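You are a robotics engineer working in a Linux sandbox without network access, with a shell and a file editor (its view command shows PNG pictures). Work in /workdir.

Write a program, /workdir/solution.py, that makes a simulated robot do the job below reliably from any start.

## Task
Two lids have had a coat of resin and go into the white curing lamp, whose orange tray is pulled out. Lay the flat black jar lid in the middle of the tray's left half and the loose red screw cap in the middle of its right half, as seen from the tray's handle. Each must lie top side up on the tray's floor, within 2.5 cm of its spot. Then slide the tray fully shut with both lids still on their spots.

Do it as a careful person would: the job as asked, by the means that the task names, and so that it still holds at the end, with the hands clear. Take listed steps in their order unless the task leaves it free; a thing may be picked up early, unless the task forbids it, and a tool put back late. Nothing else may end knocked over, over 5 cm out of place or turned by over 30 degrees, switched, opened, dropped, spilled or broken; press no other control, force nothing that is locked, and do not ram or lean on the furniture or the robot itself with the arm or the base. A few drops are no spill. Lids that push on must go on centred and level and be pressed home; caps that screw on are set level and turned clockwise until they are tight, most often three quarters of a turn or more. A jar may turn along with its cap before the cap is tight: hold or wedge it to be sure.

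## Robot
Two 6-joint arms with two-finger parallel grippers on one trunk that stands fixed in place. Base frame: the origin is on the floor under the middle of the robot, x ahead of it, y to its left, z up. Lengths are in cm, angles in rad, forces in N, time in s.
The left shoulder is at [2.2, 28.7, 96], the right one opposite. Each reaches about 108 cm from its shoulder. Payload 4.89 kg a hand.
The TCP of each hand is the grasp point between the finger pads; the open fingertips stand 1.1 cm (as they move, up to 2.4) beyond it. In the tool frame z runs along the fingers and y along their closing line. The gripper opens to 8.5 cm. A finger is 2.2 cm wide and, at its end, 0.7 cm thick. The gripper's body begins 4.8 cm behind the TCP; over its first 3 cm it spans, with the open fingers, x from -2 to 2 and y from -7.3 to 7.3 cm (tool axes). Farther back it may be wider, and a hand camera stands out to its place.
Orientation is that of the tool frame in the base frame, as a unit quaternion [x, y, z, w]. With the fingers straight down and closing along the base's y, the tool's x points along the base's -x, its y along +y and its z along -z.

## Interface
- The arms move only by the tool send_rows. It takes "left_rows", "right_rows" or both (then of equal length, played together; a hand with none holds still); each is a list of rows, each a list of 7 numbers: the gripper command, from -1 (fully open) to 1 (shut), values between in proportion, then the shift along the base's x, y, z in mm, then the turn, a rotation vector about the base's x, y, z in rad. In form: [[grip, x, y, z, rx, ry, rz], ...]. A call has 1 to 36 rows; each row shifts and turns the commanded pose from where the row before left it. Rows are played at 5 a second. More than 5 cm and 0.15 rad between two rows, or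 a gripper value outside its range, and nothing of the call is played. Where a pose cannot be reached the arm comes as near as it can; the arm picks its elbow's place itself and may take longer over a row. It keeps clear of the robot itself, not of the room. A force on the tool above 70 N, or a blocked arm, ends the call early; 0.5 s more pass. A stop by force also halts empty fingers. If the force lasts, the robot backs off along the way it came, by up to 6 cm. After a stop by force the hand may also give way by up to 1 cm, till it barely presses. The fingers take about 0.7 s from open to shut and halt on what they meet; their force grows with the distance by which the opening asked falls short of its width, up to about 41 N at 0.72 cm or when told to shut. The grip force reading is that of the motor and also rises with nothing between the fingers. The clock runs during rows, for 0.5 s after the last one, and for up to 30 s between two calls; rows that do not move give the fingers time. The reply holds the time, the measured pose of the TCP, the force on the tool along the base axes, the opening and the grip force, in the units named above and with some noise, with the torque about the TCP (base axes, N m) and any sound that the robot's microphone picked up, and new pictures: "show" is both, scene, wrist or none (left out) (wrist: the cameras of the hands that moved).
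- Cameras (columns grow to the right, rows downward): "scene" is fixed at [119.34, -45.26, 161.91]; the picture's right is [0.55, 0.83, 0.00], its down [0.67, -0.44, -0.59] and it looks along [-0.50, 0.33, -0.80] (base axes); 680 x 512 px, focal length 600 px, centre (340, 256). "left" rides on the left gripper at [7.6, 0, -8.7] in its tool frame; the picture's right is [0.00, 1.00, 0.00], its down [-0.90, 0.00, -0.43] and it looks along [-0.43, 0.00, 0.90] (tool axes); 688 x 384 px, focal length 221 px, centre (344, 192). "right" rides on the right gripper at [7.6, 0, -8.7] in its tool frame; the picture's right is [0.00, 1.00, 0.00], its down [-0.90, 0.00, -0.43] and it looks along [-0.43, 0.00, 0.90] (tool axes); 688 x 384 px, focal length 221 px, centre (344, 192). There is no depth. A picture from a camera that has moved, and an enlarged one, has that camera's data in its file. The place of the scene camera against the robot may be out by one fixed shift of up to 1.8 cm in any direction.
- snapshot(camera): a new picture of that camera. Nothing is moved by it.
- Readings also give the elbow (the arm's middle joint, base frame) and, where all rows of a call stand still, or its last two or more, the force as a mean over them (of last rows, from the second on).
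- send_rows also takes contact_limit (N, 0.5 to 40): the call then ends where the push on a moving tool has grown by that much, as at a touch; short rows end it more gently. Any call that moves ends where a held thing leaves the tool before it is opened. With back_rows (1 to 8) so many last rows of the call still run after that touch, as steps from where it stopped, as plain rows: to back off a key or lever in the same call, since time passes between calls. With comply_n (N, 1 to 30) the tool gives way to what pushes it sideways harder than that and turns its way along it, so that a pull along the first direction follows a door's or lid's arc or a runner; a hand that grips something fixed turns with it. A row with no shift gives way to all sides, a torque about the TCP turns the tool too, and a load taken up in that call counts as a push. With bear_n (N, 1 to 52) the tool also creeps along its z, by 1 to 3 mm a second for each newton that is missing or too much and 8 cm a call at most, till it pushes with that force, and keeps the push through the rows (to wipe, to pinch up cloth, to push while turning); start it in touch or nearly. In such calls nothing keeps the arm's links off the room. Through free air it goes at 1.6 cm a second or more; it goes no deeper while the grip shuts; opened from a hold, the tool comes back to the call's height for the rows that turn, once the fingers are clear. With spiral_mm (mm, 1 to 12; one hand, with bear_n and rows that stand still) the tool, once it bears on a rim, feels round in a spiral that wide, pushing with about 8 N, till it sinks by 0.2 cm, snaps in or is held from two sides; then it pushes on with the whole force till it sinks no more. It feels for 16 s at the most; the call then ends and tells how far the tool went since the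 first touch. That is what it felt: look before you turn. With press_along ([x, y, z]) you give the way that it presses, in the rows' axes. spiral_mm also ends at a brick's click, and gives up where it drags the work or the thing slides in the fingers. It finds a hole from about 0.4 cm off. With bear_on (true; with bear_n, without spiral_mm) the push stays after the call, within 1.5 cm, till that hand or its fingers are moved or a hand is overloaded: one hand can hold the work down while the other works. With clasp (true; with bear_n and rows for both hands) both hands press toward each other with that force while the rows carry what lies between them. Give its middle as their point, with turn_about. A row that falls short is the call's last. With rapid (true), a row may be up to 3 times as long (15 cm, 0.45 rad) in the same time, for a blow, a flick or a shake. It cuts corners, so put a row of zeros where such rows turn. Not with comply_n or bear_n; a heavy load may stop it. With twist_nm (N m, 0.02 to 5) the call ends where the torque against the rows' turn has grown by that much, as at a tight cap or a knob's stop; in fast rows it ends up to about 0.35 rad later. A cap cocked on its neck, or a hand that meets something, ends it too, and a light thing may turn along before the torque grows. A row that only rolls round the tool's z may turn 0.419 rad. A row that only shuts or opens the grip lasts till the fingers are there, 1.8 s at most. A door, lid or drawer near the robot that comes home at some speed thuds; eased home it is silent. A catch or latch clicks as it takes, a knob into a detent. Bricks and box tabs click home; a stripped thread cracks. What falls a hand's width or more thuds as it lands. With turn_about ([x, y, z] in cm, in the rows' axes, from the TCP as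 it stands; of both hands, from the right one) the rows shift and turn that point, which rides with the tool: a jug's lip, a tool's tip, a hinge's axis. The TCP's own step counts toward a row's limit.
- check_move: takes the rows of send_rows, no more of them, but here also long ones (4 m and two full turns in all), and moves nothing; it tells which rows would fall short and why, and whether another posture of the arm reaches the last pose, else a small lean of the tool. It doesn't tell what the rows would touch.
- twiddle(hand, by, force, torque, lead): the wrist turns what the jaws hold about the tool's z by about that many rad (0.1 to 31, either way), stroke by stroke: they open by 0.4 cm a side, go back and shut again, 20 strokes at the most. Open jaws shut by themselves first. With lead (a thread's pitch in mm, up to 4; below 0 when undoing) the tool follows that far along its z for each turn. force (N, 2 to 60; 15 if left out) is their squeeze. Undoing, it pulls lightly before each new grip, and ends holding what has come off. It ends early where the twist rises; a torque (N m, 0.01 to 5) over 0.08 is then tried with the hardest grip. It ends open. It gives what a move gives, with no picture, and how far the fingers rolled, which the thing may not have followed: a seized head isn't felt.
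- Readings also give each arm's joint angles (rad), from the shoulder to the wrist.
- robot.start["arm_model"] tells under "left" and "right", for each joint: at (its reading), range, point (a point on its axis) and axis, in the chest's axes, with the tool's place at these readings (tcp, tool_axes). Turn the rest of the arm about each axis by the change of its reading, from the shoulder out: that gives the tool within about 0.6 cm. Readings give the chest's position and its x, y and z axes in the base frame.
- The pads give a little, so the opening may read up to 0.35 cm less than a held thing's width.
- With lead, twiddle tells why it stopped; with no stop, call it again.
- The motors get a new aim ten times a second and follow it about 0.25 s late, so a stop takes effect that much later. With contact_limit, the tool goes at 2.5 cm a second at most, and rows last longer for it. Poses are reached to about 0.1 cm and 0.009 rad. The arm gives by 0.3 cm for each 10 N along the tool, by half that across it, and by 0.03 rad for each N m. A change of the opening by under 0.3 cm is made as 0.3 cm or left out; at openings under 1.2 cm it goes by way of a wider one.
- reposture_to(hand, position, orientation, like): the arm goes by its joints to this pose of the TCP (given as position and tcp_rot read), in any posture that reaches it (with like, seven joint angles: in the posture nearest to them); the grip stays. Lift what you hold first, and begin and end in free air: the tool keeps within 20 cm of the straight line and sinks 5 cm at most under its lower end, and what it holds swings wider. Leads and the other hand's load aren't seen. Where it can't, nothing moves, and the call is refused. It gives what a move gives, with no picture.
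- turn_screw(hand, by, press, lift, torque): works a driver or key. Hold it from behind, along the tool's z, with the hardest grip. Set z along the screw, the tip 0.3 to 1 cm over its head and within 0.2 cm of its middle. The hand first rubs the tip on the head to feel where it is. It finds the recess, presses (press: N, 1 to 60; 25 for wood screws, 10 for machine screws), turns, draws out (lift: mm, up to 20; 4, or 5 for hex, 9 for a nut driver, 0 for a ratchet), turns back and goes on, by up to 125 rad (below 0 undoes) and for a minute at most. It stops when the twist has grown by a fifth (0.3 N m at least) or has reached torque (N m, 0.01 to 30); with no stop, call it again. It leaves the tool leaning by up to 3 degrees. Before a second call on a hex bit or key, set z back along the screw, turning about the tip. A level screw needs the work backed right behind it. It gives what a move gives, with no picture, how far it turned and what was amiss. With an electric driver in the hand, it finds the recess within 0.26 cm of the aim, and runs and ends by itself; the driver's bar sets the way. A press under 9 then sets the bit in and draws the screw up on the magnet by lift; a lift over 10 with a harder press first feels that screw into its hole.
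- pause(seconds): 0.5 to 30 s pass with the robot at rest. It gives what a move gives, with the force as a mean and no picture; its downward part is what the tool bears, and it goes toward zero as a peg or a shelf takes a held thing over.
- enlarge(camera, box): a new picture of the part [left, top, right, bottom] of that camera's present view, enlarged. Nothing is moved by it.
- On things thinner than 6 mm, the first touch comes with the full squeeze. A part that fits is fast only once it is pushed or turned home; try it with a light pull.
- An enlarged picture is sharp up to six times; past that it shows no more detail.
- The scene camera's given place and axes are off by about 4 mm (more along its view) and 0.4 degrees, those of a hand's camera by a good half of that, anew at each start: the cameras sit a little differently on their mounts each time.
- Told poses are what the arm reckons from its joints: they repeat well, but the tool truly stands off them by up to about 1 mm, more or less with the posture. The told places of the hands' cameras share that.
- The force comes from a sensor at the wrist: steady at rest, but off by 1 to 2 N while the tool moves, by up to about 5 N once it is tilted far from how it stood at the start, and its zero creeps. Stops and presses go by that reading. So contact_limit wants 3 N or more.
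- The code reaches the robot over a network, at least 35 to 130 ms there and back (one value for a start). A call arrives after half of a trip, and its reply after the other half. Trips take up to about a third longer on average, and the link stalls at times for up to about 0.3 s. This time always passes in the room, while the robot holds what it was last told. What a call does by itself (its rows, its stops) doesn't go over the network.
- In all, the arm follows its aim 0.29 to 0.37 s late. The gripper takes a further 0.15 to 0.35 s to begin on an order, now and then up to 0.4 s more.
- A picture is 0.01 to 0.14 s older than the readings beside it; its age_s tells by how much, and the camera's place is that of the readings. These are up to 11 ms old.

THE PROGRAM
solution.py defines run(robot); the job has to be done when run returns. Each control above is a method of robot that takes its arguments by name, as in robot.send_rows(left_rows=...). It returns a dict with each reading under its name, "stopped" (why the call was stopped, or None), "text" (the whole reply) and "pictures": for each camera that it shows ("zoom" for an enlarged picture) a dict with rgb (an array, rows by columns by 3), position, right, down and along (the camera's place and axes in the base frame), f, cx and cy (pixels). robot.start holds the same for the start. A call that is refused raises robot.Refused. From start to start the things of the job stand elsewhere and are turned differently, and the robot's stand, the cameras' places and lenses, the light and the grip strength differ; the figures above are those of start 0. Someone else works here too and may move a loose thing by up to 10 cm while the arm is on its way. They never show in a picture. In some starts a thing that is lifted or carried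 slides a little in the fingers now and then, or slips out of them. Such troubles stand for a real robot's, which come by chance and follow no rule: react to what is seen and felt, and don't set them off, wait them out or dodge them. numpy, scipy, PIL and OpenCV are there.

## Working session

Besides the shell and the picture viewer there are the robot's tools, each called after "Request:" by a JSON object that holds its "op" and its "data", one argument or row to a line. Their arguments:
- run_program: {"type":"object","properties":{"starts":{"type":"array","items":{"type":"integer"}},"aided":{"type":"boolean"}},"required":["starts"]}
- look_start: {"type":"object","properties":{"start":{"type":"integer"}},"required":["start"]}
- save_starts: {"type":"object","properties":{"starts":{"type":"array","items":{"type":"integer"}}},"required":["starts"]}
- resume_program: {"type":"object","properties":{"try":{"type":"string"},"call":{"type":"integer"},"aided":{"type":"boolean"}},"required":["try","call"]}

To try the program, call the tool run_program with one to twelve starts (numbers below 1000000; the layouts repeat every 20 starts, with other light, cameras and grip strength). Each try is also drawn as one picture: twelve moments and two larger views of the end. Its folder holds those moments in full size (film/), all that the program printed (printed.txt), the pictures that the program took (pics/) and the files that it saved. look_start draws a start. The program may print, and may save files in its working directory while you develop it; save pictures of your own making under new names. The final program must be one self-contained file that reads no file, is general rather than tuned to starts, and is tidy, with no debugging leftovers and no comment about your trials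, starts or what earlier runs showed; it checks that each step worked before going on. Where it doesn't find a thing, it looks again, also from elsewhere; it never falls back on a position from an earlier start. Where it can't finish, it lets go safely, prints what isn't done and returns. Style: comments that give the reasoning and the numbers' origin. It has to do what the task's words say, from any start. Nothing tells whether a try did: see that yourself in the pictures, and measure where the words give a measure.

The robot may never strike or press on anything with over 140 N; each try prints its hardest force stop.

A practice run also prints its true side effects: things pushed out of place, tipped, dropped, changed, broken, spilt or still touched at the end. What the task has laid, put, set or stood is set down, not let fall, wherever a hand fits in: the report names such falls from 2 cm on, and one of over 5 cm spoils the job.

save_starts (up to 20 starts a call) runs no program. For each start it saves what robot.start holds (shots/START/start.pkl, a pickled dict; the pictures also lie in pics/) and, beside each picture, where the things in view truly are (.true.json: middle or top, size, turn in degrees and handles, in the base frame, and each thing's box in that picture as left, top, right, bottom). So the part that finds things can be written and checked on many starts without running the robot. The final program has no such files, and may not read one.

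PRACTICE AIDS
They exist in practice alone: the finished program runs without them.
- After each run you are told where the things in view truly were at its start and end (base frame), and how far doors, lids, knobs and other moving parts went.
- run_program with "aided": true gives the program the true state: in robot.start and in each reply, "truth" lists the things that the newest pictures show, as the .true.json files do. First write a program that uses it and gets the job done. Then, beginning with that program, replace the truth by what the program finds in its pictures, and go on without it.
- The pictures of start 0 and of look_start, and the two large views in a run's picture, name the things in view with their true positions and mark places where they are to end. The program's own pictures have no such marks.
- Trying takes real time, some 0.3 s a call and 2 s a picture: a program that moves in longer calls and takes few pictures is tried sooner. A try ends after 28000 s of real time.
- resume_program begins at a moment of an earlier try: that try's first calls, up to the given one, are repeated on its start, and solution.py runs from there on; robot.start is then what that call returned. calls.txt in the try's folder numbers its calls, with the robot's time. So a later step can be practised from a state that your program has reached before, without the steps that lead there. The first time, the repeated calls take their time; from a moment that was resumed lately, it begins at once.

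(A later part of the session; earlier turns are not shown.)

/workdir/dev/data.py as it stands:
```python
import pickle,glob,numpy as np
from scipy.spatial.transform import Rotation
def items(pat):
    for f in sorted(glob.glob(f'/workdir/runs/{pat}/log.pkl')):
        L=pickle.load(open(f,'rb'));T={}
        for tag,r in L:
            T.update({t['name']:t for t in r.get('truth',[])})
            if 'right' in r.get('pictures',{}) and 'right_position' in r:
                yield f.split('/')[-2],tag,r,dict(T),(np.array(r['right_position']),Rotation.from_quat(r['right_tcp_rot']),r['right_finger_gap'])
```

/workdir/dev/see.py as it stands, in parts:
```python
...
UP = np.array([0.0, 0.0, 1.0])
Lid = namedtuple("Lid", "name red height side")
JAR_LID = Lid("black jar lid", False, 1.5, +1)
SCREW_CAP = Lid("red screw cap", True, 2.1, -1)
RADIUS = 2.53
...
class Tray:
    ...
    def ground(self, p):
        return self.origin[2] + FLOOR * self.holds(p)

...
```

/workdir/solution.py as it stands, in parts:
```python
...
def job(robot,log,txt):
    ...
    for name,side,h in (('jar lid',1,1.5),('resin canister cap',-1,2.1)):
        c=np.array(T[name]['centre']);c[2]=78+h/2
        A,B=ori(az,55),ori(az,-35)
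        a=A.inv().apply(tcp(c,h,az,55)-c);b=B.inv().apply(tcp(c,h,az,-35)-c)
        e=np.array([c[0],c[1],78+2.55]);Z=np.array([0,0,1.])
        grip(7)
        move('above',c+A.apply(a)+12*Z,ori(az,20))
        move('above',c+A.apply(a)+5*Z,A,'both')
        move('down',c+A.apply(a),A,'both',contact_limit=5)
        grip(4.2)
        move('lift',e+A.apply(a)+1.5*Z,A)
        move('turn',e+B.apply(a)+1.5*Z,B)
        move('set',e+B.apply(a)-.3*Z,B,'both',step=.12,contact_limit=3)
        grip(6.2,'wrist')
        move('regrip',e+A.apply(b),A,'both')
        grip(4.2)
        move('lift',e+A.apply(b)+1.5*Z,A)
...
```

```bash
cd /workdir && cat > dev/core.py <<'E'
"""Lay two lids in the curing lamp's tray and slide the tray shut.

The right hand does the job. The tray is at the end of its reach, so the tool has to lean
forward over the tray's tall front panel, and it picks a lid up with that same lean to keep it
level. The hand is rolled half a turn: its camera then stays clear of the panel and looks
nearly straight down. Lengths are in cm, forces in N, headings and leans in degrees.
"""
from collections import namedtuple
from itertools import product

import cv2
import numpy as np
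from scipy.ndimage import map_coordinates
from scipy.optimize import least_squares
from scipy.spatial.transform import Rotation

UP = np.array([0.0, 0.0, 1.0])

# The lids. Seen from the handle, side +1 is the tray's left half.
Lid = namedtuple("Lid", "name red height side")
LIDS = (Lid("black jar lid", False, 1.5, +1), Lid("red screw cap", True, 2.1, -1))
RADIUS = 2.53

# The lamp's measures, in the tray's frame: the origin is on the table under the middle of the
# orange panel's front face, x points into the lamp, y to the left.
PANEL_HALF, PANEL_FOOT, PANEL_TOP = 10.05, 0.55, 8.0
FLOOR = 1.4                      # the tray's floor over the table
INSIDE = (0.9, 14.4, 8.3)        # the floor's front and back end, and half its width
SPOT = (7.4, 3.9)                # the middle of the floor's left half
HANDLE = (-2.9, 0.0, 5.0)        # the middle of the handle's bar, which is 1 cm thick
TRAVEL = 12.5                    # from pulled out to shut
LAMP_BOXES = np.array([          # (low corner, high corner) with y mirrored
    [(0.0, -1, 0), (0.5, 10.0, 7.9)],        # panel
    [(-3.4, -1, 4.5), (0.0, 4.4, 5.5)],      # handle
    [(0.5, 8.3, 0), (14.8, 8.7, 2.7)],       # the tray's side walls
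    [(14.4, -1, 0), (14.8, 8.7, 2.7)],       # its back wall
    [(13.0, -1, 7.5), (29.0, 10.0, 9.6)],    # the housing's roof
    [(13.0, 8.9, 0), (29.0, 10.0, 9.6)]])    # its sides

# The gripper. A lid is held in the middle of the pads' last 2.2 cm, which at a lid's width
# is 0.95 cm beyond the TCP, with the fingers' lowest corner just off the ground.
FULL_GAP, PAD_HALF, GRIP_POINT, TIP_ROOM = 8.5, 1.1, 0.95, 0.22
SQUEEZE_GAP = 2 * RADIUS - 0.9   # the full force comes at 0.72 cm short of the width
LOOSE_GAP = 2 * RADIUS + 0.8     # free of the lid, and still inside the tray's wall
CRUISE = 12.2                    # TCP over the table: a held lid clears the panel by 1.7 cm

WOOD = (0.30, 0.54)              # the table's log(red / green) and log(green / blue)


class GiveUp(Exception):
    """The job can't be carried on; the text says why."""


def unit(v):
    return v / np.maximum(np.linalg.norm(v, axis=-1, keepdims=True), 1e-9)


def toward(heading):
    return np.array([np.cos(np.radians(heading)), np.sin(np.radians(heading)), 0.0])


def apart(a, b):
    """The level distance between points."""
    return np.linalg.norm((np.asarray(a) - b)[..., :2], axis=-1)


def grid(reach, step):
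    ticks = np.arange(-reach, reach + step / 2, step)
    return np.array([(x, y, 0.0) for x in ticks for y in ticks])


def spokes(axes, count):
    """For each axis, unit vectors all round it."""
    first = unit(np.cross(axes, [0.36, 0.48, -0.8]))
    turns = np.linspace(0, 2 * np.pi, count, endpoint=False)[:, None]
    return first[..., None, :] * np.cos(turns) + np.cross(axes, first)[..., None, :] * np.sin(turns)


class Tray:
    """The tray's frame in the base frame."""

    def __init__(self, origin, heading):
        self.origin, self.heading = np.array(origin, float), float(heading)
        self.table = self.origin[2]
        self.axes = np.array([toward(heading), toward(heading + 90), UP])

    def to_base(self, points):
        return np.asarray(points, float) @ self.axes + self.origin

    def from_base(self, points):
        return (points - self.origin) @ self.axes.T

    def holds(self, points):
        x, y, _ = self.from_base(points).T
        return (x > 0) & (x < INSIDE[1]) & (np.abs(y) < INSIDE[2])

    def spot(self, lid):
        """Where the lid's centre is to end."""
        return self.to_base([SPOT[0], SPOT[1] * lid.side, FLOOR + lid.height / 2])

    def clearance(self, points):
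        """The least distance from the points to the lamp; below 0 inside it."""
        local = self.from_base(points)[:, None]
        local[..., 1] = np.abs(local[..., 1])
        beyond = np.maximum(LAMP_BOXES[:, 0] - local, local - LAMP_BOXES[:, 1])
        return (np.linalg.norm(np.maximum(beyond, 0), axis=2)
                + np.minimum(beyond.max(axis=2), 0)).min()


# ---------------------------------------------------------------- the hand's shape and reach

def attitude(heading, lean):
    """The tool leaning from straight down toward a heading, with its camera on that side."""
    return Rotation.from_euler("ZYX", [heading, -lean, 180], degrees=True)


def fingertip(gap):
    """How far the tips stand beyond the TCP: they swing out on an arc as they shut."""
    return np.interp(gap, [0, 2.5, 5.1, 7.0, FULL_GAP], [2.4, 2.35, 2.05, 1.6, 1.1])


def finger_sections(gap):
    """The corners of both fingers' cross-sections from tip to root: [side, section, corner]."""
    tip, half = fingertip(gap), gap / 2
    sections = [(PAD_HALF, half, half + 0.75, tip), (PAD_HALF, half, half + 1.4, tip - 3.5),
                (1.4, half, half + 3.0, tip - 4.6), (1.95, 0.9, half + 3.5, -6.3)]
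    return np.array([[[(x, side * y, z) for x in (-width, 0, width) for y in (inner, outer)]
                      for width, inner, outer, z in sections] for side in (-1, 1)])


def hand_points(gap):
    """Points on the fingers, on the block under the wrist and on the camera (tool frame)."""
    sections = finger_sections(gap)
    fingers = np.linspace(sections[:, :-1], sections[:, 1:], 8).reshape(-1, 3)
    block = product(np.linspace(-5.4, -2, 7), (-2.5, 2.5), (-8.5, -10.5, -12.5))
    camera = product((6.4, 9.6), (-2, 2), (-8.2, -11.5))
    return np.vstack([fingers, list(block), list(camera)])


def spare_reach(position, rotation):
    """How much farther the right arm could stretch in this pose; below 0 it is out of reach.

    The lengths are those of robot.start["arm_model"]: the shoulder's axes cross at
    (6, -42, 96), upper arm and forearm make 81.7, the wrist steps 13.4 aside and 10 on, and
    the tool is 24.2 long. The last joint ends 5 degrees short of half a turn; 7 are kept.
    """
    x, _, z = rotation.as_matrix().T
    wrist = position - 24.2 * z - (6.0, -42.0, 96.0)
    pan = np.arctan2(wrist[1], wrist[0]) - np.arcsin(13.4 / max(np.hypot(*wrist[:2]), 13.4))
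    aside = toward(np.degrees(pan) + 90)
    onward = unit(np.cross(z, aside))
    if -90 < np.degrees(np.arctan2(np.cross(onward, x) @ z, onward @ x)) < 7:
        return -np.inf
    return 81.7 - np.linalg.norm(wrist - 10.0 * onward - 13.4 * aside)


class Grip(namedtuple("Grip", "heading lean ahead high")):
    """A hold across a lying lid, so much ahead of its middle and higher than the deepest."""

    def pose(self, lid, centre):
        rotation, lean = attitude(self.heading, self.lean), np.radians(self.lean)
        drop = fingertip(2 * RADIUS) * np.cos(lean) + PAD_HALF * abs(np.sin(lean))
        return (centre + toward(self.heading) * (self.ahead - GRIP_POINT * np.sin(lean))
                + UP * (drop + TIP_ROOM + self.high - lid.height / 2)), rotation


# ---------------------------------------------------------------- seeing

def sample(image, pixels):
    return map_coordinates(image, [pixels[..., 1], pixels[..., 0]], order=1)


class View:
    """A picture with its camera. Colours are log ratios, which light and shade leave alone."""

    def __init__(self, picture, shift=0.0):
        self.eye = np.array(picture["position"], float) + shift
        self.axes = np.array([picture[k] for k in ("right", "down", "along")], float)
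        self.focal = picture["f"]
        self.centre = np.array([picture["cx"], picture["cy"]]) - 0.5
        logs = np.log(cv2.GaussianBlur(np.float32(picture["rgb"]), (0, 0), 0.7) + 5)
        self.light = logs.mean(axis=2)
        self.red, self.yellow = logs[..., 0] - logs[..., 1], logs[..., 1] - logs[..., 2]
        wood = (np.abs(self.red - WOOD[0]) < 0.2) & (np.abs(self.yellow - WOOD[1]) < 0.25)
        if wood.mean() > 0.2:    # the wood in view takes out the camera's colour cast
            self.red += WOOD[0] - np.median(self.red[wood])
            self.yellow += WOOD[1] - np.median(self.yellow[wood])
        self.open = np.ones_like(self.light)

    def project(self, points):
        local = (points - self.eye) @ self.axes.T
        return self.centre + self.focal * local[..., :2] / np.maximum(local[..., 2:], 0.1)

    def hide_hand(self, position, rotation, gap):
        """Mark what the hand covers: it is as black as the jar lid."""
        parts = [side[k:k + 2].reshape(-1, 3) for side in finger_sections(gap) for k in range(3)]
        palm = list(product((-1.7, 1.7), (-3, 3), (-4.8, -7.0)))
        for part in parts + [palm]:
            pixels = np.int32(self.project(position + rotation.apply(part)).round())
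            cv2.fillConvexPoly(self.open, cv2.convexHull(pixels), 0)
        self.open = cv2.erode(self.open, np.ones((9, 9), np.uint8))

    def likeness(self, lid):
        """0 to 1 for each pixel. The jar lid is told by having no hue, as it may glare white."""
        if lid.red:    # the cap reads about 1.2, pink 0.45, wood and orange below 0
            return np.clip((self.red - np.abs(self.yellow)) / 0.7, 0, 1)
        return np.clip(1.5 - np.hypot(self.red - 0.05, self.yellow - 0.05) / 0.3, 0, 1)


def mount_error(view, position, rotation, gap):
    """How far the hand's camera sits off its told place (tool axes).

    The pads' grey rims, 4 cm long and 1.25 cm toward the camera, are always in view: find
    the shift that lays their inner and rear edges on the steps from black to grey.
    """
    heel, edge, inward = fingertip(gap) - 4.0, [], []
    for side in (-1, 1):
        edge += [(1.25, side * gap / 2, heel + z) for z in np.linspace(0.3, 3.2, 12)]
        edge += [(1.25, side * (gap / 2 + y), heel) for y in np.linspace(0.15, 0.55, 6)]
        inward += [(0, side * 0.1, 0)] * 12 + [(0, 0, 0.1)] * 6
    edge, inward = position + rotation.apply(edge), rotation.apply(inward)
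    best = np.zeros(3)
    for step in (0.1, 0.02):
        shifts = best + step * (np.indices((17, 17, 17)).reshape(3, -1).T - 8)
        seen = edge - rotation.apply(shifts)[:, None]
        contrast = np.tanh(sample(view.light, view.project(seen + inward))
                           - sample(view.light, view.project(seen - inward))).mean(axis=1)
        best = shifts[contrast.argmax()]
    return best if contrast.max() > 0.45 else np.zeros(3)


def find_tray(view, table=None):
    """The tray whose panel best fills an orange patch, or None; its size gives the distance."""
    orange = np.uint8((view.red > 0.65) & (view.yellow > 0.6 * view.red) & (view.open > 0))
    orange = cv2.morphologyEx(orange, cv2.MORPH_OPEN, np.ones((3, 3), np.uint8))
    patches, _ = cv2.findContours(orange, cv2.RETR_EXTERNAL, cv2.CHAIN_APPROX_NONE)
    ways = spokes(UP, 24)[:, :2].T

    def tray(pose):
        return Tray([pose[0], pose[1], pose[2] if table is None else table], pose[3])

    def corners(pose):
        return view.project(tray(pose).to_base(
            [(0, PANEL_HALF, PANEL_FOOT), (0, PANEL_HALF, PANEL_TOP),
             (0, -PANEL_HALF, PANEL_TOP), (0, -PANEL_HALF, PANEL_FOOT)]))

    def extent_misses(pose, outline):
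        return (corners(pose) @ ways).max(axis=0) - (outline @ ways).max(axis=0)

    def edge_misses(pose, outline):
        quad = corners(pose)
        normals = unit(np.roll(quad, -1, axis=0) - quad)[:, ::-1] * (1, -1)
        return ((outline[:, None] - quad) * normals).sum(axis=2).max(axis=1) + 0.5

    for patch in sorted(patches, key=cv2.contourArea, reverse=True)[:3]:
        if cv2.contourArea(patch) < 400:
            break
        hull = cv2.convexHull(patch)    # leave out the notches that the handle makes
        outline = np.array([p for p in patch[:, 0].astype(float)
                            if cv2.pointPolygonTest(hull, tuple(p), True) < 4])
        sight = np.append(outline.mean(axis=0) - view.centre, view.focal) @ view.axes
        sight *= 2 * PANEL_HALF / np.ptp(outline, axis=0).max()
        pose = [*(view.eye + sight - UP * PANEL_TOP / 2), np.degrees(np.arctan2(sight[1], sight[0]))]
        pose = least_squares(extent_misses, pose, args=(outline,)).x
        pose = least_squares(edge_misses, pose, args=(outline,), loss="cauchy").x
        filled = cv2.contourArea(patch) / max(cv2.contourArea(np.float32(corners(pose))), 1)
        if np.mean(np.abs(edge_misses(pose, outline)) < 2.5) > 0.7 and 0.7 < filled < 1.15:
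            return tray(pose)
    return None


def outline_match(view, lid, centres, axes, slack, count):
    """For each pose, the share of the lid's outline that shows as an edge (1 at best)."""
    out = spokes(axes, count)
    to_eye = view.eye - centres
    waist = centres[:, None] + RADIUS * out
    # The outline runs along the far rim where the side is in view, else along the near rim.
    side_seen = np.sign(((view.eye - waist) * out).sum(axis=2, keepdims=True))
    nearer = axes * np.sign((to_eye * axes).sum(axis=1, keepdims=True))
    rim = view.project(waist - side_seen * nearer[:, None] * lid.height / 2)
    ring, middle = view.project(waist), view.project(centres)[:, None]
    normal = unit(np.roll(ring, -1, axis=1) - np.roll(ring, 1, axis=1))[..., ::-1] * (1, -1)
    normal *= np.sign((normal * (ring - middle)).sum(axis=2, keepdims=True))
    normal *= np.maximum(slack * view.focal / np.linalg.norm(to_eye, axis=1), 1.5)[:, None, None]
    inner, outer, like = rim - normal, rim + normal, view.likeness(lid)
    step = sample(like, inner) - sample(like, outer)
    if not lid.red:    # on the grey tray, black differs only by being darker
        step = np.maximum(step, sample(view.light, outer) - sample(view.light, inner))
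    seen = sample(view.open, inner) * sample(view.open, outer)
    edge = np.tanh(step / 0.4) * sample(like, (rim + middle) / 2)
    return (edge * seen).sum(axis=1) / np.maximum(seen.sum(axis=1), 0.7 * count)


def find_lying(view, lid, tray, near, reach):
    """The centre of the lid lying flat on the table or in the tray, or None."""
    best = np.array(near, float)
    for span, step, slack, count in ((reach, 0.4, 0.45, 16), (0.4, 0.05, 0.2, 48)):
        centres = best + grid(span, step)
        centres[:, 2] = tray.table + FLOOR * tray.holds(centres) + lid.height / 2
        centres = centres[sample(view.likeness(lid) * view.open, view.project(centres)) > 0.4]
        if not len(centres):
            return None
        best = centres[outline_match(view, lid, centres, UP[None], slack, count).argmax()]
    score = outline_match(view, lid, best[None], UP[None], 0.3, 48)[0]
    note("find", lid.name, best, score)  # DEV
    return best if score > 0.65 else None


def shows_hollow(view, lid, centre):
    """Whether the lid lies upside down: then its 0.3 cm wall rings a darker hollow."""
    top, out = centre + UP * lid.height / 2, spokes(UP, 72)
    wall, hollow = (sample(view.light, view.project(top + (RADIUS - inset) * out))
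                    for inset in (0.2, 0.5))
    note("hollow", lid.name, np.median(wall - hollow))  # DEV
    return np.median(wall - hollow) > 0.2


# ---------------------------------------------------------------- moving

class Hand:
    """The right hand, with its latest readings."""

    def __init__(self, robot):
        self.robot, self.command, self.mount = robot, -1.0, np.zeros(3)
        self.read(robot.start)

    def read(self, reply):
        self.position = np.array(reply["right_position"], float)
        self.rotation = Rotation.from_quat(reply["right_tcp_rot"])
        self.gap = reply["right_finger_gap"]
        return reply["stopped"]

    def move(self, *poses, step=3.0, touch=None):
        """Go straight from pose to pose, by step cm a row. Returns why it stopped, or None."""
        rows, position, rotation = [], self.position, self.rotation
        for goal, facing in poses:
            shift, turn = goal - position, (facing * rotation.inv()).as_rotvec()
            count = int(max(np.linalg.norm(shift) / step, np.linalg.norm(turn) / 0.12)) + 1
            rows += [[self.command, *(shift * 10 / count).tolist(), *(turn / count).tolist()]] * count
            position, rotation = goal, facing
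        rows.append([self.command] + [0.0] * 6)    # the arm lags by 0.3 s; let it settle
        limit = {"contact_limit": touch} if touch else {}
        for first in range(0, len(rows), 36):
            stopped = self.read(self.robot.send_rows(right_rows=rows[first:first + 36], **limit))
            if stopped:
                return stopped
        return None

    def shift(self, by, **how):
        return self.move((self.position + by, self.rotation), **how)

    def open_to(self, gap):
        if abs(1 - 2 * gap / FULL_GAP - self.command) > 0.01:
            self.command = 1 - 2 * gap / FULL_GAP
            self.read(self.robot.send_rows(right_rows=[[self.command] + [0.0] * 6] * 2))

    def holds_lid(self):
        """Empty fingers reach the squeezing gap; a lid keeps them near its own width."""
        return SQUEEZE_GAP + 0.25 < self.gap < 2 * RADIUS + 0.45

    def look(self):
        picture = self.robot.snapshot(camera="right")["pictures"]["right"]
        view = View(picture, self.rotation.apply(self.mount))
        view.hide_hand(self.position, self.rotation, self.gap)
        return view

    def look_closely(self, view, centre):
        """An enlarged view of the 8 cm round a point of the present view."""
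        pixels = np.clip(view.project(centre + 4 * spokes(UP, 16)), 0, view.light.shape[::-1])
        box = [int(edge) for edge in (*pixels.min(axis=0), *pixels.max(axis=0))]
        picture = self.robot.enlarge(camera="right", box=box)["pictures"]["zoom"]
        return View(picture, self.rotation.apply(self.mount))


def reachable(position, heading, lean):
    """The pose at this position that is in reach and nearest to the attitude wished for."""
    for turn, more in sorted(product(range(0, 61, 2), range(0, 31, 2)), key=sum):
        rotation = attitude(heading - turn, min(lean + more, 50))
        if spare_reach(position, rotation) > 0.5:
            return position, rotation
    raise GiveUp(f"the hand can't reach {np.round(position, 1)}")


# ---------------------------------------------------------------- the job

class Job:
    def __init__(self, robot):
        self.robot, self.hand = robot, Hand(robot)
        self.tray = None
        self.seen = {}        # where each lid was last seen
        self.placed = []      # the lids last seen top side up on their spots
        self.is_shut = False

    # ------------------------------------------------------------ getting about

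    def get_ready(self):
        """Lift both hands over the tallest things, the left one aside, and roll the right."""
        x, y, z = self.robot.start["left_position"]
        self.robot.send_rows(left_rows=[[-1, 0, 0, max(114 - z, 0), 0, 0, 0]] * 10
                             + [[-1, 0, max(42 - y, 0), 0, 0, 0, 0]] * 10)
        self.hand.shift(UP * (108 - self.hand.position[2]))
        position, rotation = reachable(np.array([76.0, -20.0, 108.0]), 0, 36)
        self.hand.read(self.robot.reposture_to(
            hand="right", position=position.tolist(), orientation=rotation.as_quat().tolist(),
            like=[0.1, 0.4, 0.0, 1.5, 2.4, 1.6, -2.9]))    # elbow up, as at the start
        if np.linalg.norm(self.hand.position - position) > 2:
            raise GiveUp("the right arm did not get to its working posture")
        self.hand.mount = mount_error(self.hand.look(), self.hand.position, self.hand.rotation,
                                      self.hand.gap)
        note("mount", self.hand.mount)  # DEV

    def travel(self, position, rotation):
        """Go up to cruising height, across, and down to the pose."""
        height = self.tray.table + CRUISE
        start, end = (np.append(p[:2], max(p[2], height)) for p in (self.hand.position, position))
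        return self.hand.move((start, self.hand.rotation), (end, rotation), (position, rotation))

    def look_down_on(self, point, height):
        """A view from over the point, with the TCP so high over the table."""
        position = np.append(point[:2], self.tray.table + height) - 3 * toward(self.tray.heading)
        self.travel(*reachable(position, self.tray.heading, 30))
        return self.hand.look()

    # ------------------------------------------------------------ finding things

    def find_lamp(self):
        """Look over the space in front of the robot, from further places if need be."""
        for place in ((76, -20), (62, -20), (70, 5), (70, -45), (48, -30)):
            self.hand.move(reachable(np.array([*place, 108.0]), 0, 36))
            self.tray = find_tray(self.hand.look())
            if self.tray:
                self.view_tray(table=None)
                return
        raise GiveUp("the lamp's orange tray is nowhere to be seen")

    def view_tray(self, table):
        """Measure the tray anew from close in front, where its floor shows behind the panel."""
        for place in ((-8, 0, 14), (-12, -4, 16), (-17, 3, 22)):
            self.travel(*reachable(self.tray.to_base(place), self.tray.heading, 45))
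            view = self.hand.look()
            tray = find_tray(view, table)
            if tray:
                note("tray", tray.origin, tray.heading)  # DEV
                self.tray = tray
                return view
        raise GiveUp("the tray is no longer to be seen")

    def search(self, lid):
        """The lid's centre, looked for round its last place and then ever more widely."""
        near = self.seen.get(lid, self.tray.to_base((-16, 0, 0)))
        places = [(near, CRUISE if lid in self.seen else 24), (near - 6 * self.tray.axes[0], 24)]
        places += [(self.tray.to_base((x, y, 0)), 26)
                   for x, y in ((2, 0), (-16, -14), (-16, 14), (-34, 0))]
        for point, height in places:
            view = self.look_down_on(point, height)
            centre = find_lying(view, lid, self.tray, point, 30)
            if centre is not None:
                return view, centre
        raise GiveUp(f"the {lid.name} is nowhere to be seen lying flat")

    def inspect(self, lid):
        """The lid's centre as seen from straight above, and whether it is upside down."""
        for _ in range(4):
            view, centre = self.search(lid)
            self.seen[lid] = centre
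            if apart(centre, view.eye) < 5:
                break
        return centre, self.upside_down(view, lid, centre)

    def upside_down(self, view, lid, centre):
        close = self.hand.look_closely(view, centre)
        exact = find_lying(close, lid, self.tray, centre, 0.4)
        return shows_hollow(close, lid, centre if exact is None else exact)

    def check_tray(self):
        """Note which lids lie top side up on their spots. 1.5 cm leaves 1 for errors."""
        view = self.view_tray(self.tray.table)
        self.placed = []
        for lid in LIDS:
            centre = find_lying(view, lid, self.tray, self.tray.spot(lid), 4)
            if centre is not None:
                self.seen[lid] = centre
                if apart(centre, self.tray.spot(lid)) < 1.5 and not self.upside_down(view, lid, centre):
                    self.placed.append(lid)

    # ------------------------------------------------------------ planning a hold

    def room(self, lid, poses, gap):
        """The hand's least leeway in these poses: to the lamp, the other lid and its reach."""
        points = np.vstack([p + rotation.apply(hand_points(gap)) for p, rotation in poses])
        leeways = [self.tray.clearance(points)] + [2 * spare_reach(*pose) - 0.2 for pose in poses]
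        for other, centre in self.seen.items():
            if other != lid:
                leeways.append(np.maximum(apart(points, centre) - RADIUS,
                                          points[:, 2] - centre[2] - other.height / 2).min())
        return min(leeways)

    def best_grip(self, lid, centre, grips, gap):
        """Of grips in order of liking, the first with the most room, up to 0.6 cm."""
        best, most = None, -np.inf
        for grip in grips:
            position, rotation = grip.pose(lid, centre)
            room = min(self.room(lid, [(position + UP * z, rotation) for z in (0, 2, 4)], gap), 0.6)
            if room > most + 0.01:
                best, most = grip, room
            if most >= 0.6:
                break
        note("grip", best, most)  # DEV
        return best if most > 0 else None

    # ------------------------------------------------------------ handling a lid

    def pick(self, lid, centre, grip, gap):
        """Close on the lid, after a last look that it still lies between the fingers."""
        position, rotation = grip.pose(lid, centre)
        self.hand.open_to(gap)
        self.travel(position + 6 * UP, rotation)
        for drop in (True, False):
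            now = find_lying(self.hand.look(), lid, self.tray, centre, 12)
            if now is None or apart(now, centre) > 0.6:
                self.seen[lid] = centre if now is None else now
                return False
            if self.hand.move(grip.pose(lid, now), touch=5):
                return False
        self.hand.open_to(SQUEEZE_GAP)
        if not self.hand.holds_lid():
            self.hand.open_to(gap)
            return False
        return True

    def lower(self, position, rotation):
        """Let the held lid down till the ground bears it. Tells whether it got there."""
        self.hand.move((position + 0.8 * UP, rotation), touch=5)
        for touch in (3.5, 6):    # the sensor's noise may end the first try too high
            if not self.hand.holds_lid():
                return False
            self.hand.move((position - 0.7 * UP, rotation), step=0.12, touch=touch)
            if self.hand.position[2] < position[2] + 0.4:
                break
        return self.hand.holds_lid()

    def put(self, lid, centre, grip):
        """Carry the held lid over and set it down; if it is lost, note where."""
        position, rotation = grip.pose(lid, centre)
        above = np.append(position[:2], self.tray.table + CRUISE) - 0.6 * toward(grip.heading)
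        self.travel(above, rotation)
        if self.hand.holds_lid():
            self.lower(position, rotation)
        self.seen[lid] = np.append(self.hand.position[:2], centre[2])
        self.hand.open_to(LOOSE_GAP)
        if apart(self.hand.position, above) < 2:
            self.hand.move((above, rotation), step=1.5)

    def bring(self, lid):
        """One try at getting the lid nearer to lying top side up on its spot."""
        centre, upside_down = self.inspect(lid)
        if upside_down:
            raise GiveUp("upside down")
        spot, heading = self.tray.spot(lid), self.tray.heading
        laying = self.best_grip(lid, spot, [Grip(heading - turn, lean, 0, 0) for turn in range(0, 31, 2)
                                            for lean in range(20, 41)], LOOSE_GAP)
        if laying is None:
            raise GiveUp(f"the hand has no room over the spot of the {lid.name}")
        gap = LOOSE_GAP if self.tray.holds(centre) else 7.0
        taking = self.best_grip(lid, centre, [laying._replace(heading=heading - turn)
                                              for turn in range(0, 91, 3)], gap)
        if taking is None:
            raise GiveUp(f"the hand has no room round the {lid.name}")
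        if self.pick(lid, centre, taking, gap):
            self.put(lid, spot, laying)
            self.check_tray()

    def load(self):
        for _ in range(14):
            waiting = [lid for lid in LIDS if lid not in self.placed]
            if not waiting:
                return
            self.bring(waiting[0])
        raise GiveUp("the lids did not stay on their spots")

    # ------------------------------------------------------------ shutting the tray

    def shut(self):
        """Push the handle home with the ends of the shut fingers, too slowly to shift a lid."""
        pulled_out, inward = self.tray, self.tray.axes[0]
        self.hand.open_to(0)
        for force in (8, 14):    # the tray slides at about 1 N
            left = TRAVEL - pulled_out.from_base(self.tray.origin)[0]
            bar = self.tray.to_base(HANDLE)
            _, rotation = reachable(bar + (left - 1) * inward, self.tray.heading, 48)
            touching = bar - rotation.apply([0, 0, fingertip(0) + 0.5])
            self.travel(touching - 3 * inward + 2 * UP, rotation)
            self.hand.move((touching - 1.5 * inward, rotation), touch=force)
            self.hand.move((touching + (left - 0.8) * inward, rotation), step=0.4, touch=force)
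            felt = self.hand.move((touching + (left + 1.5) * inward, rotation), step=0.1, touch=force)
            self.hand.shift(UP - 4 * inward, step=1.5)
            self.tray = Tray(pulled_out.origin + TRAVEL * inward, pulled_out.heading)
            self.view_tray(self.tray.table)
            if felt and pulled_out.from_base(self.tray.origin)[0] > TRAVEL - 0.3:
                self.is_shut = True
                return
        raise GiveUp("the tray does not slide home")

    def let_go(self):
        """Set down what is still held, right where it is, and lift the hand clear."""
        if self.hand.holds_lid():
            self.hand.shift(UP * (self.tray.table - self.hand.position[2]), step=0.3, touch=5)
            self.hand.open_to(LOOSE_GAP)
        if self.tray:
            self.hand.shift(UP * max(self.tray.table + CRUISE - self.hand.position[2], 0), touch=10)


def run(robot):
    job = Job(robot)
    try:
        job.get_ready()
        job.find_lamp()
        job.load()
        job.shut()
        print("Done: both lids lie on their spots and the tray is shut.")
    except (GiveUp, robot.Refused) as why:
        undone = [f"the {lid.name} is not on its spot" for lid in LIDS if lid not in job.placed]
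        print(f"Not done: {', '.join(undone + ['the tray is not shut'])} ({why}).")
        job.let_go()
E
cat > dev/wrap.py <<'E'


# ======== DEV WRAPPER
import pickle, sys, time
_TXT, _LOG = [], []
np.set_printoptions(precision=2, suppress=True, linewidth=200)
def note(*a):
    _TXT.append('      # ' + ' '.join('%.2f' % x if isinstance(x, (float, np.floating)) else str(x) for x in a))
class _Spy:
    def __init__(self, robot):
        self.r, self.start, self.Refused = robot, robot.start, robot.Refused
        self.T = {t['name']: t for t in robot.start.get('truth', [])}
        self.last = robot.start
    def __getattr__(self, name):
        def call(**k):
            r = getattr(self.r, name)(**k)
            f, names = sys._getframe(1), []
            while f and f.f_code.co_name != 'run': names.append(f.f_code.co_name); f = f.f_back
            tag = '<'.join(names[:3])
            self.T.update({t['name']: t for t in r.get('truth', [])})
            if 'right_position' in r: self.last = r
            if r.get('pictures'): _LOG.append((tag, {**self.last, **r, 'truth': list(self.T.values())}))
            tr = [(self.T[n]['centre'], self.T[n]['tilt']) for n in ('jar lid', 'resin canister cap') if n in self.T]
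            if 'curing lamp drawer' in self.T: tr.append(self.T['curing lamp drawer']['now'])
            if 'right_position' in r:
                ex = [l[:75] for l in r['text'].split('\n') if not l.startswith(('left', 'right', 'chest', 't:'))]
                _TXT.append(f"{r['t']} {tag} {r['right_position']} gap {r['right_finger_gap']} F{r['right_contact_force']} {tr or ''} {ex or ''}")
            else: _TXT.append(f"   pic{len(_LOG)-1} {tag} {tr or ''}")
            return r
        return call
_run = run
def run(robot):
    try: _run(_Spy(robot))
    finally:
        open('steps.txt', 'w').write('\n'.join(_TXT) + '\n'); pickle.dump(_LOG, open('log.pkl', 'wb'))
E
cat > dev/build.sh <<'E'
#!/bin/sh
# build.sh dev [extra.py] | final
cd /workdir
if [ "$1" = final ]; then grep -v '# DEV$' dev/core.py > solution.py; else cat dev/core.py dev/wrap.py $2 > solution.py; fi
python3 -m py_compile solution.py; rm -rf __pycache__
E
chmod +x dev/build.sh; dev/build.sh dev
cat > dev/t8.py <<'E'
import sys
sys.path.insert(0,'dev')
import core; from core import *
core.note=lambda *a:None
from data import items
np.set_printoptions(precision=2,suppress=True,linewidth=200)
E={}
for run,tag,r,T,hand in items('004*'):
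    if tag=='survey': m=mount_error(View(r['pictures']['right']),*hand)
    if tag in('survey','panel','back','front'):
        v=View(r['pictures']['right'],hand[1].apply(m));v.hide_hand(*hand);H=np.array(T['curing lamp drawer']['handles'][0])
        t=find_tray(v);E.setdefault(tag,[]).append([*(t.to_base(HANDLE)-H),t.heading])
for k,e in E.items():print(k,np.mean(e,0),np.std(e,0))
core.note=print
class R: start={'right_position':[0,0,0],'right_tcp_rot':[0,1,0,0],'right_finger_gap':8}
import time
for o in([99,-17,78],[94,-17,78],[94,-12,78]):
    j=Job(R);j.tray=Tray(o,0)
    for lid in LIDS:
        t=time.time()
        g=j.best_grip(lid,j.tray.spot(lid),[Grip(-turn, lean, 0, 0) for turn in range(0, 31, 2) for lean in range(20, 41)],LOOSE_GAP)
        p,r=g.pose(lid,j.tray.spot(lid));print(spare_reach(p,r),spare_reach(p+[-.6,0,8.3],r),time.time()-t)
E
python3 dev/t8.py
```

```text
survey [ 0.22  0.1  -0.22  0.03] [0.05 0.11 0.08 0.18]
panel [-0.06  0.06  0.2   0.08] [0.04 0.08 0.04 0.13]
front [-0.08  0.01  0.19  0.18] [0.04 0.05 0.05 0.12]
back [-0.03  0.13  0.2   0.16] [0.03 0.09 0.08 0.17]Traceback (most recent call last):
  File "/workdir/dev/t8.py", line 18, in <module>
    j=Job(R);j.tray=Tray(o,0)
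  File "/workdir/dev/core.py", line 388, in __init__
    self.robot, self.hand = robot, Hand(robot)
                                   ~~~~^^^^^^^
  File "/workdir/dev/core.py", line 325, in __init__
    self.read(robot.start)
    ~~~~~~~~~^^^^^^^^^^^^^
  File "/workdir/dev/core.py", line 331, in read
    return reply["stopped"]
           ~~~~~^^^^^^^^^^^
KeyError: 'stopped'
```

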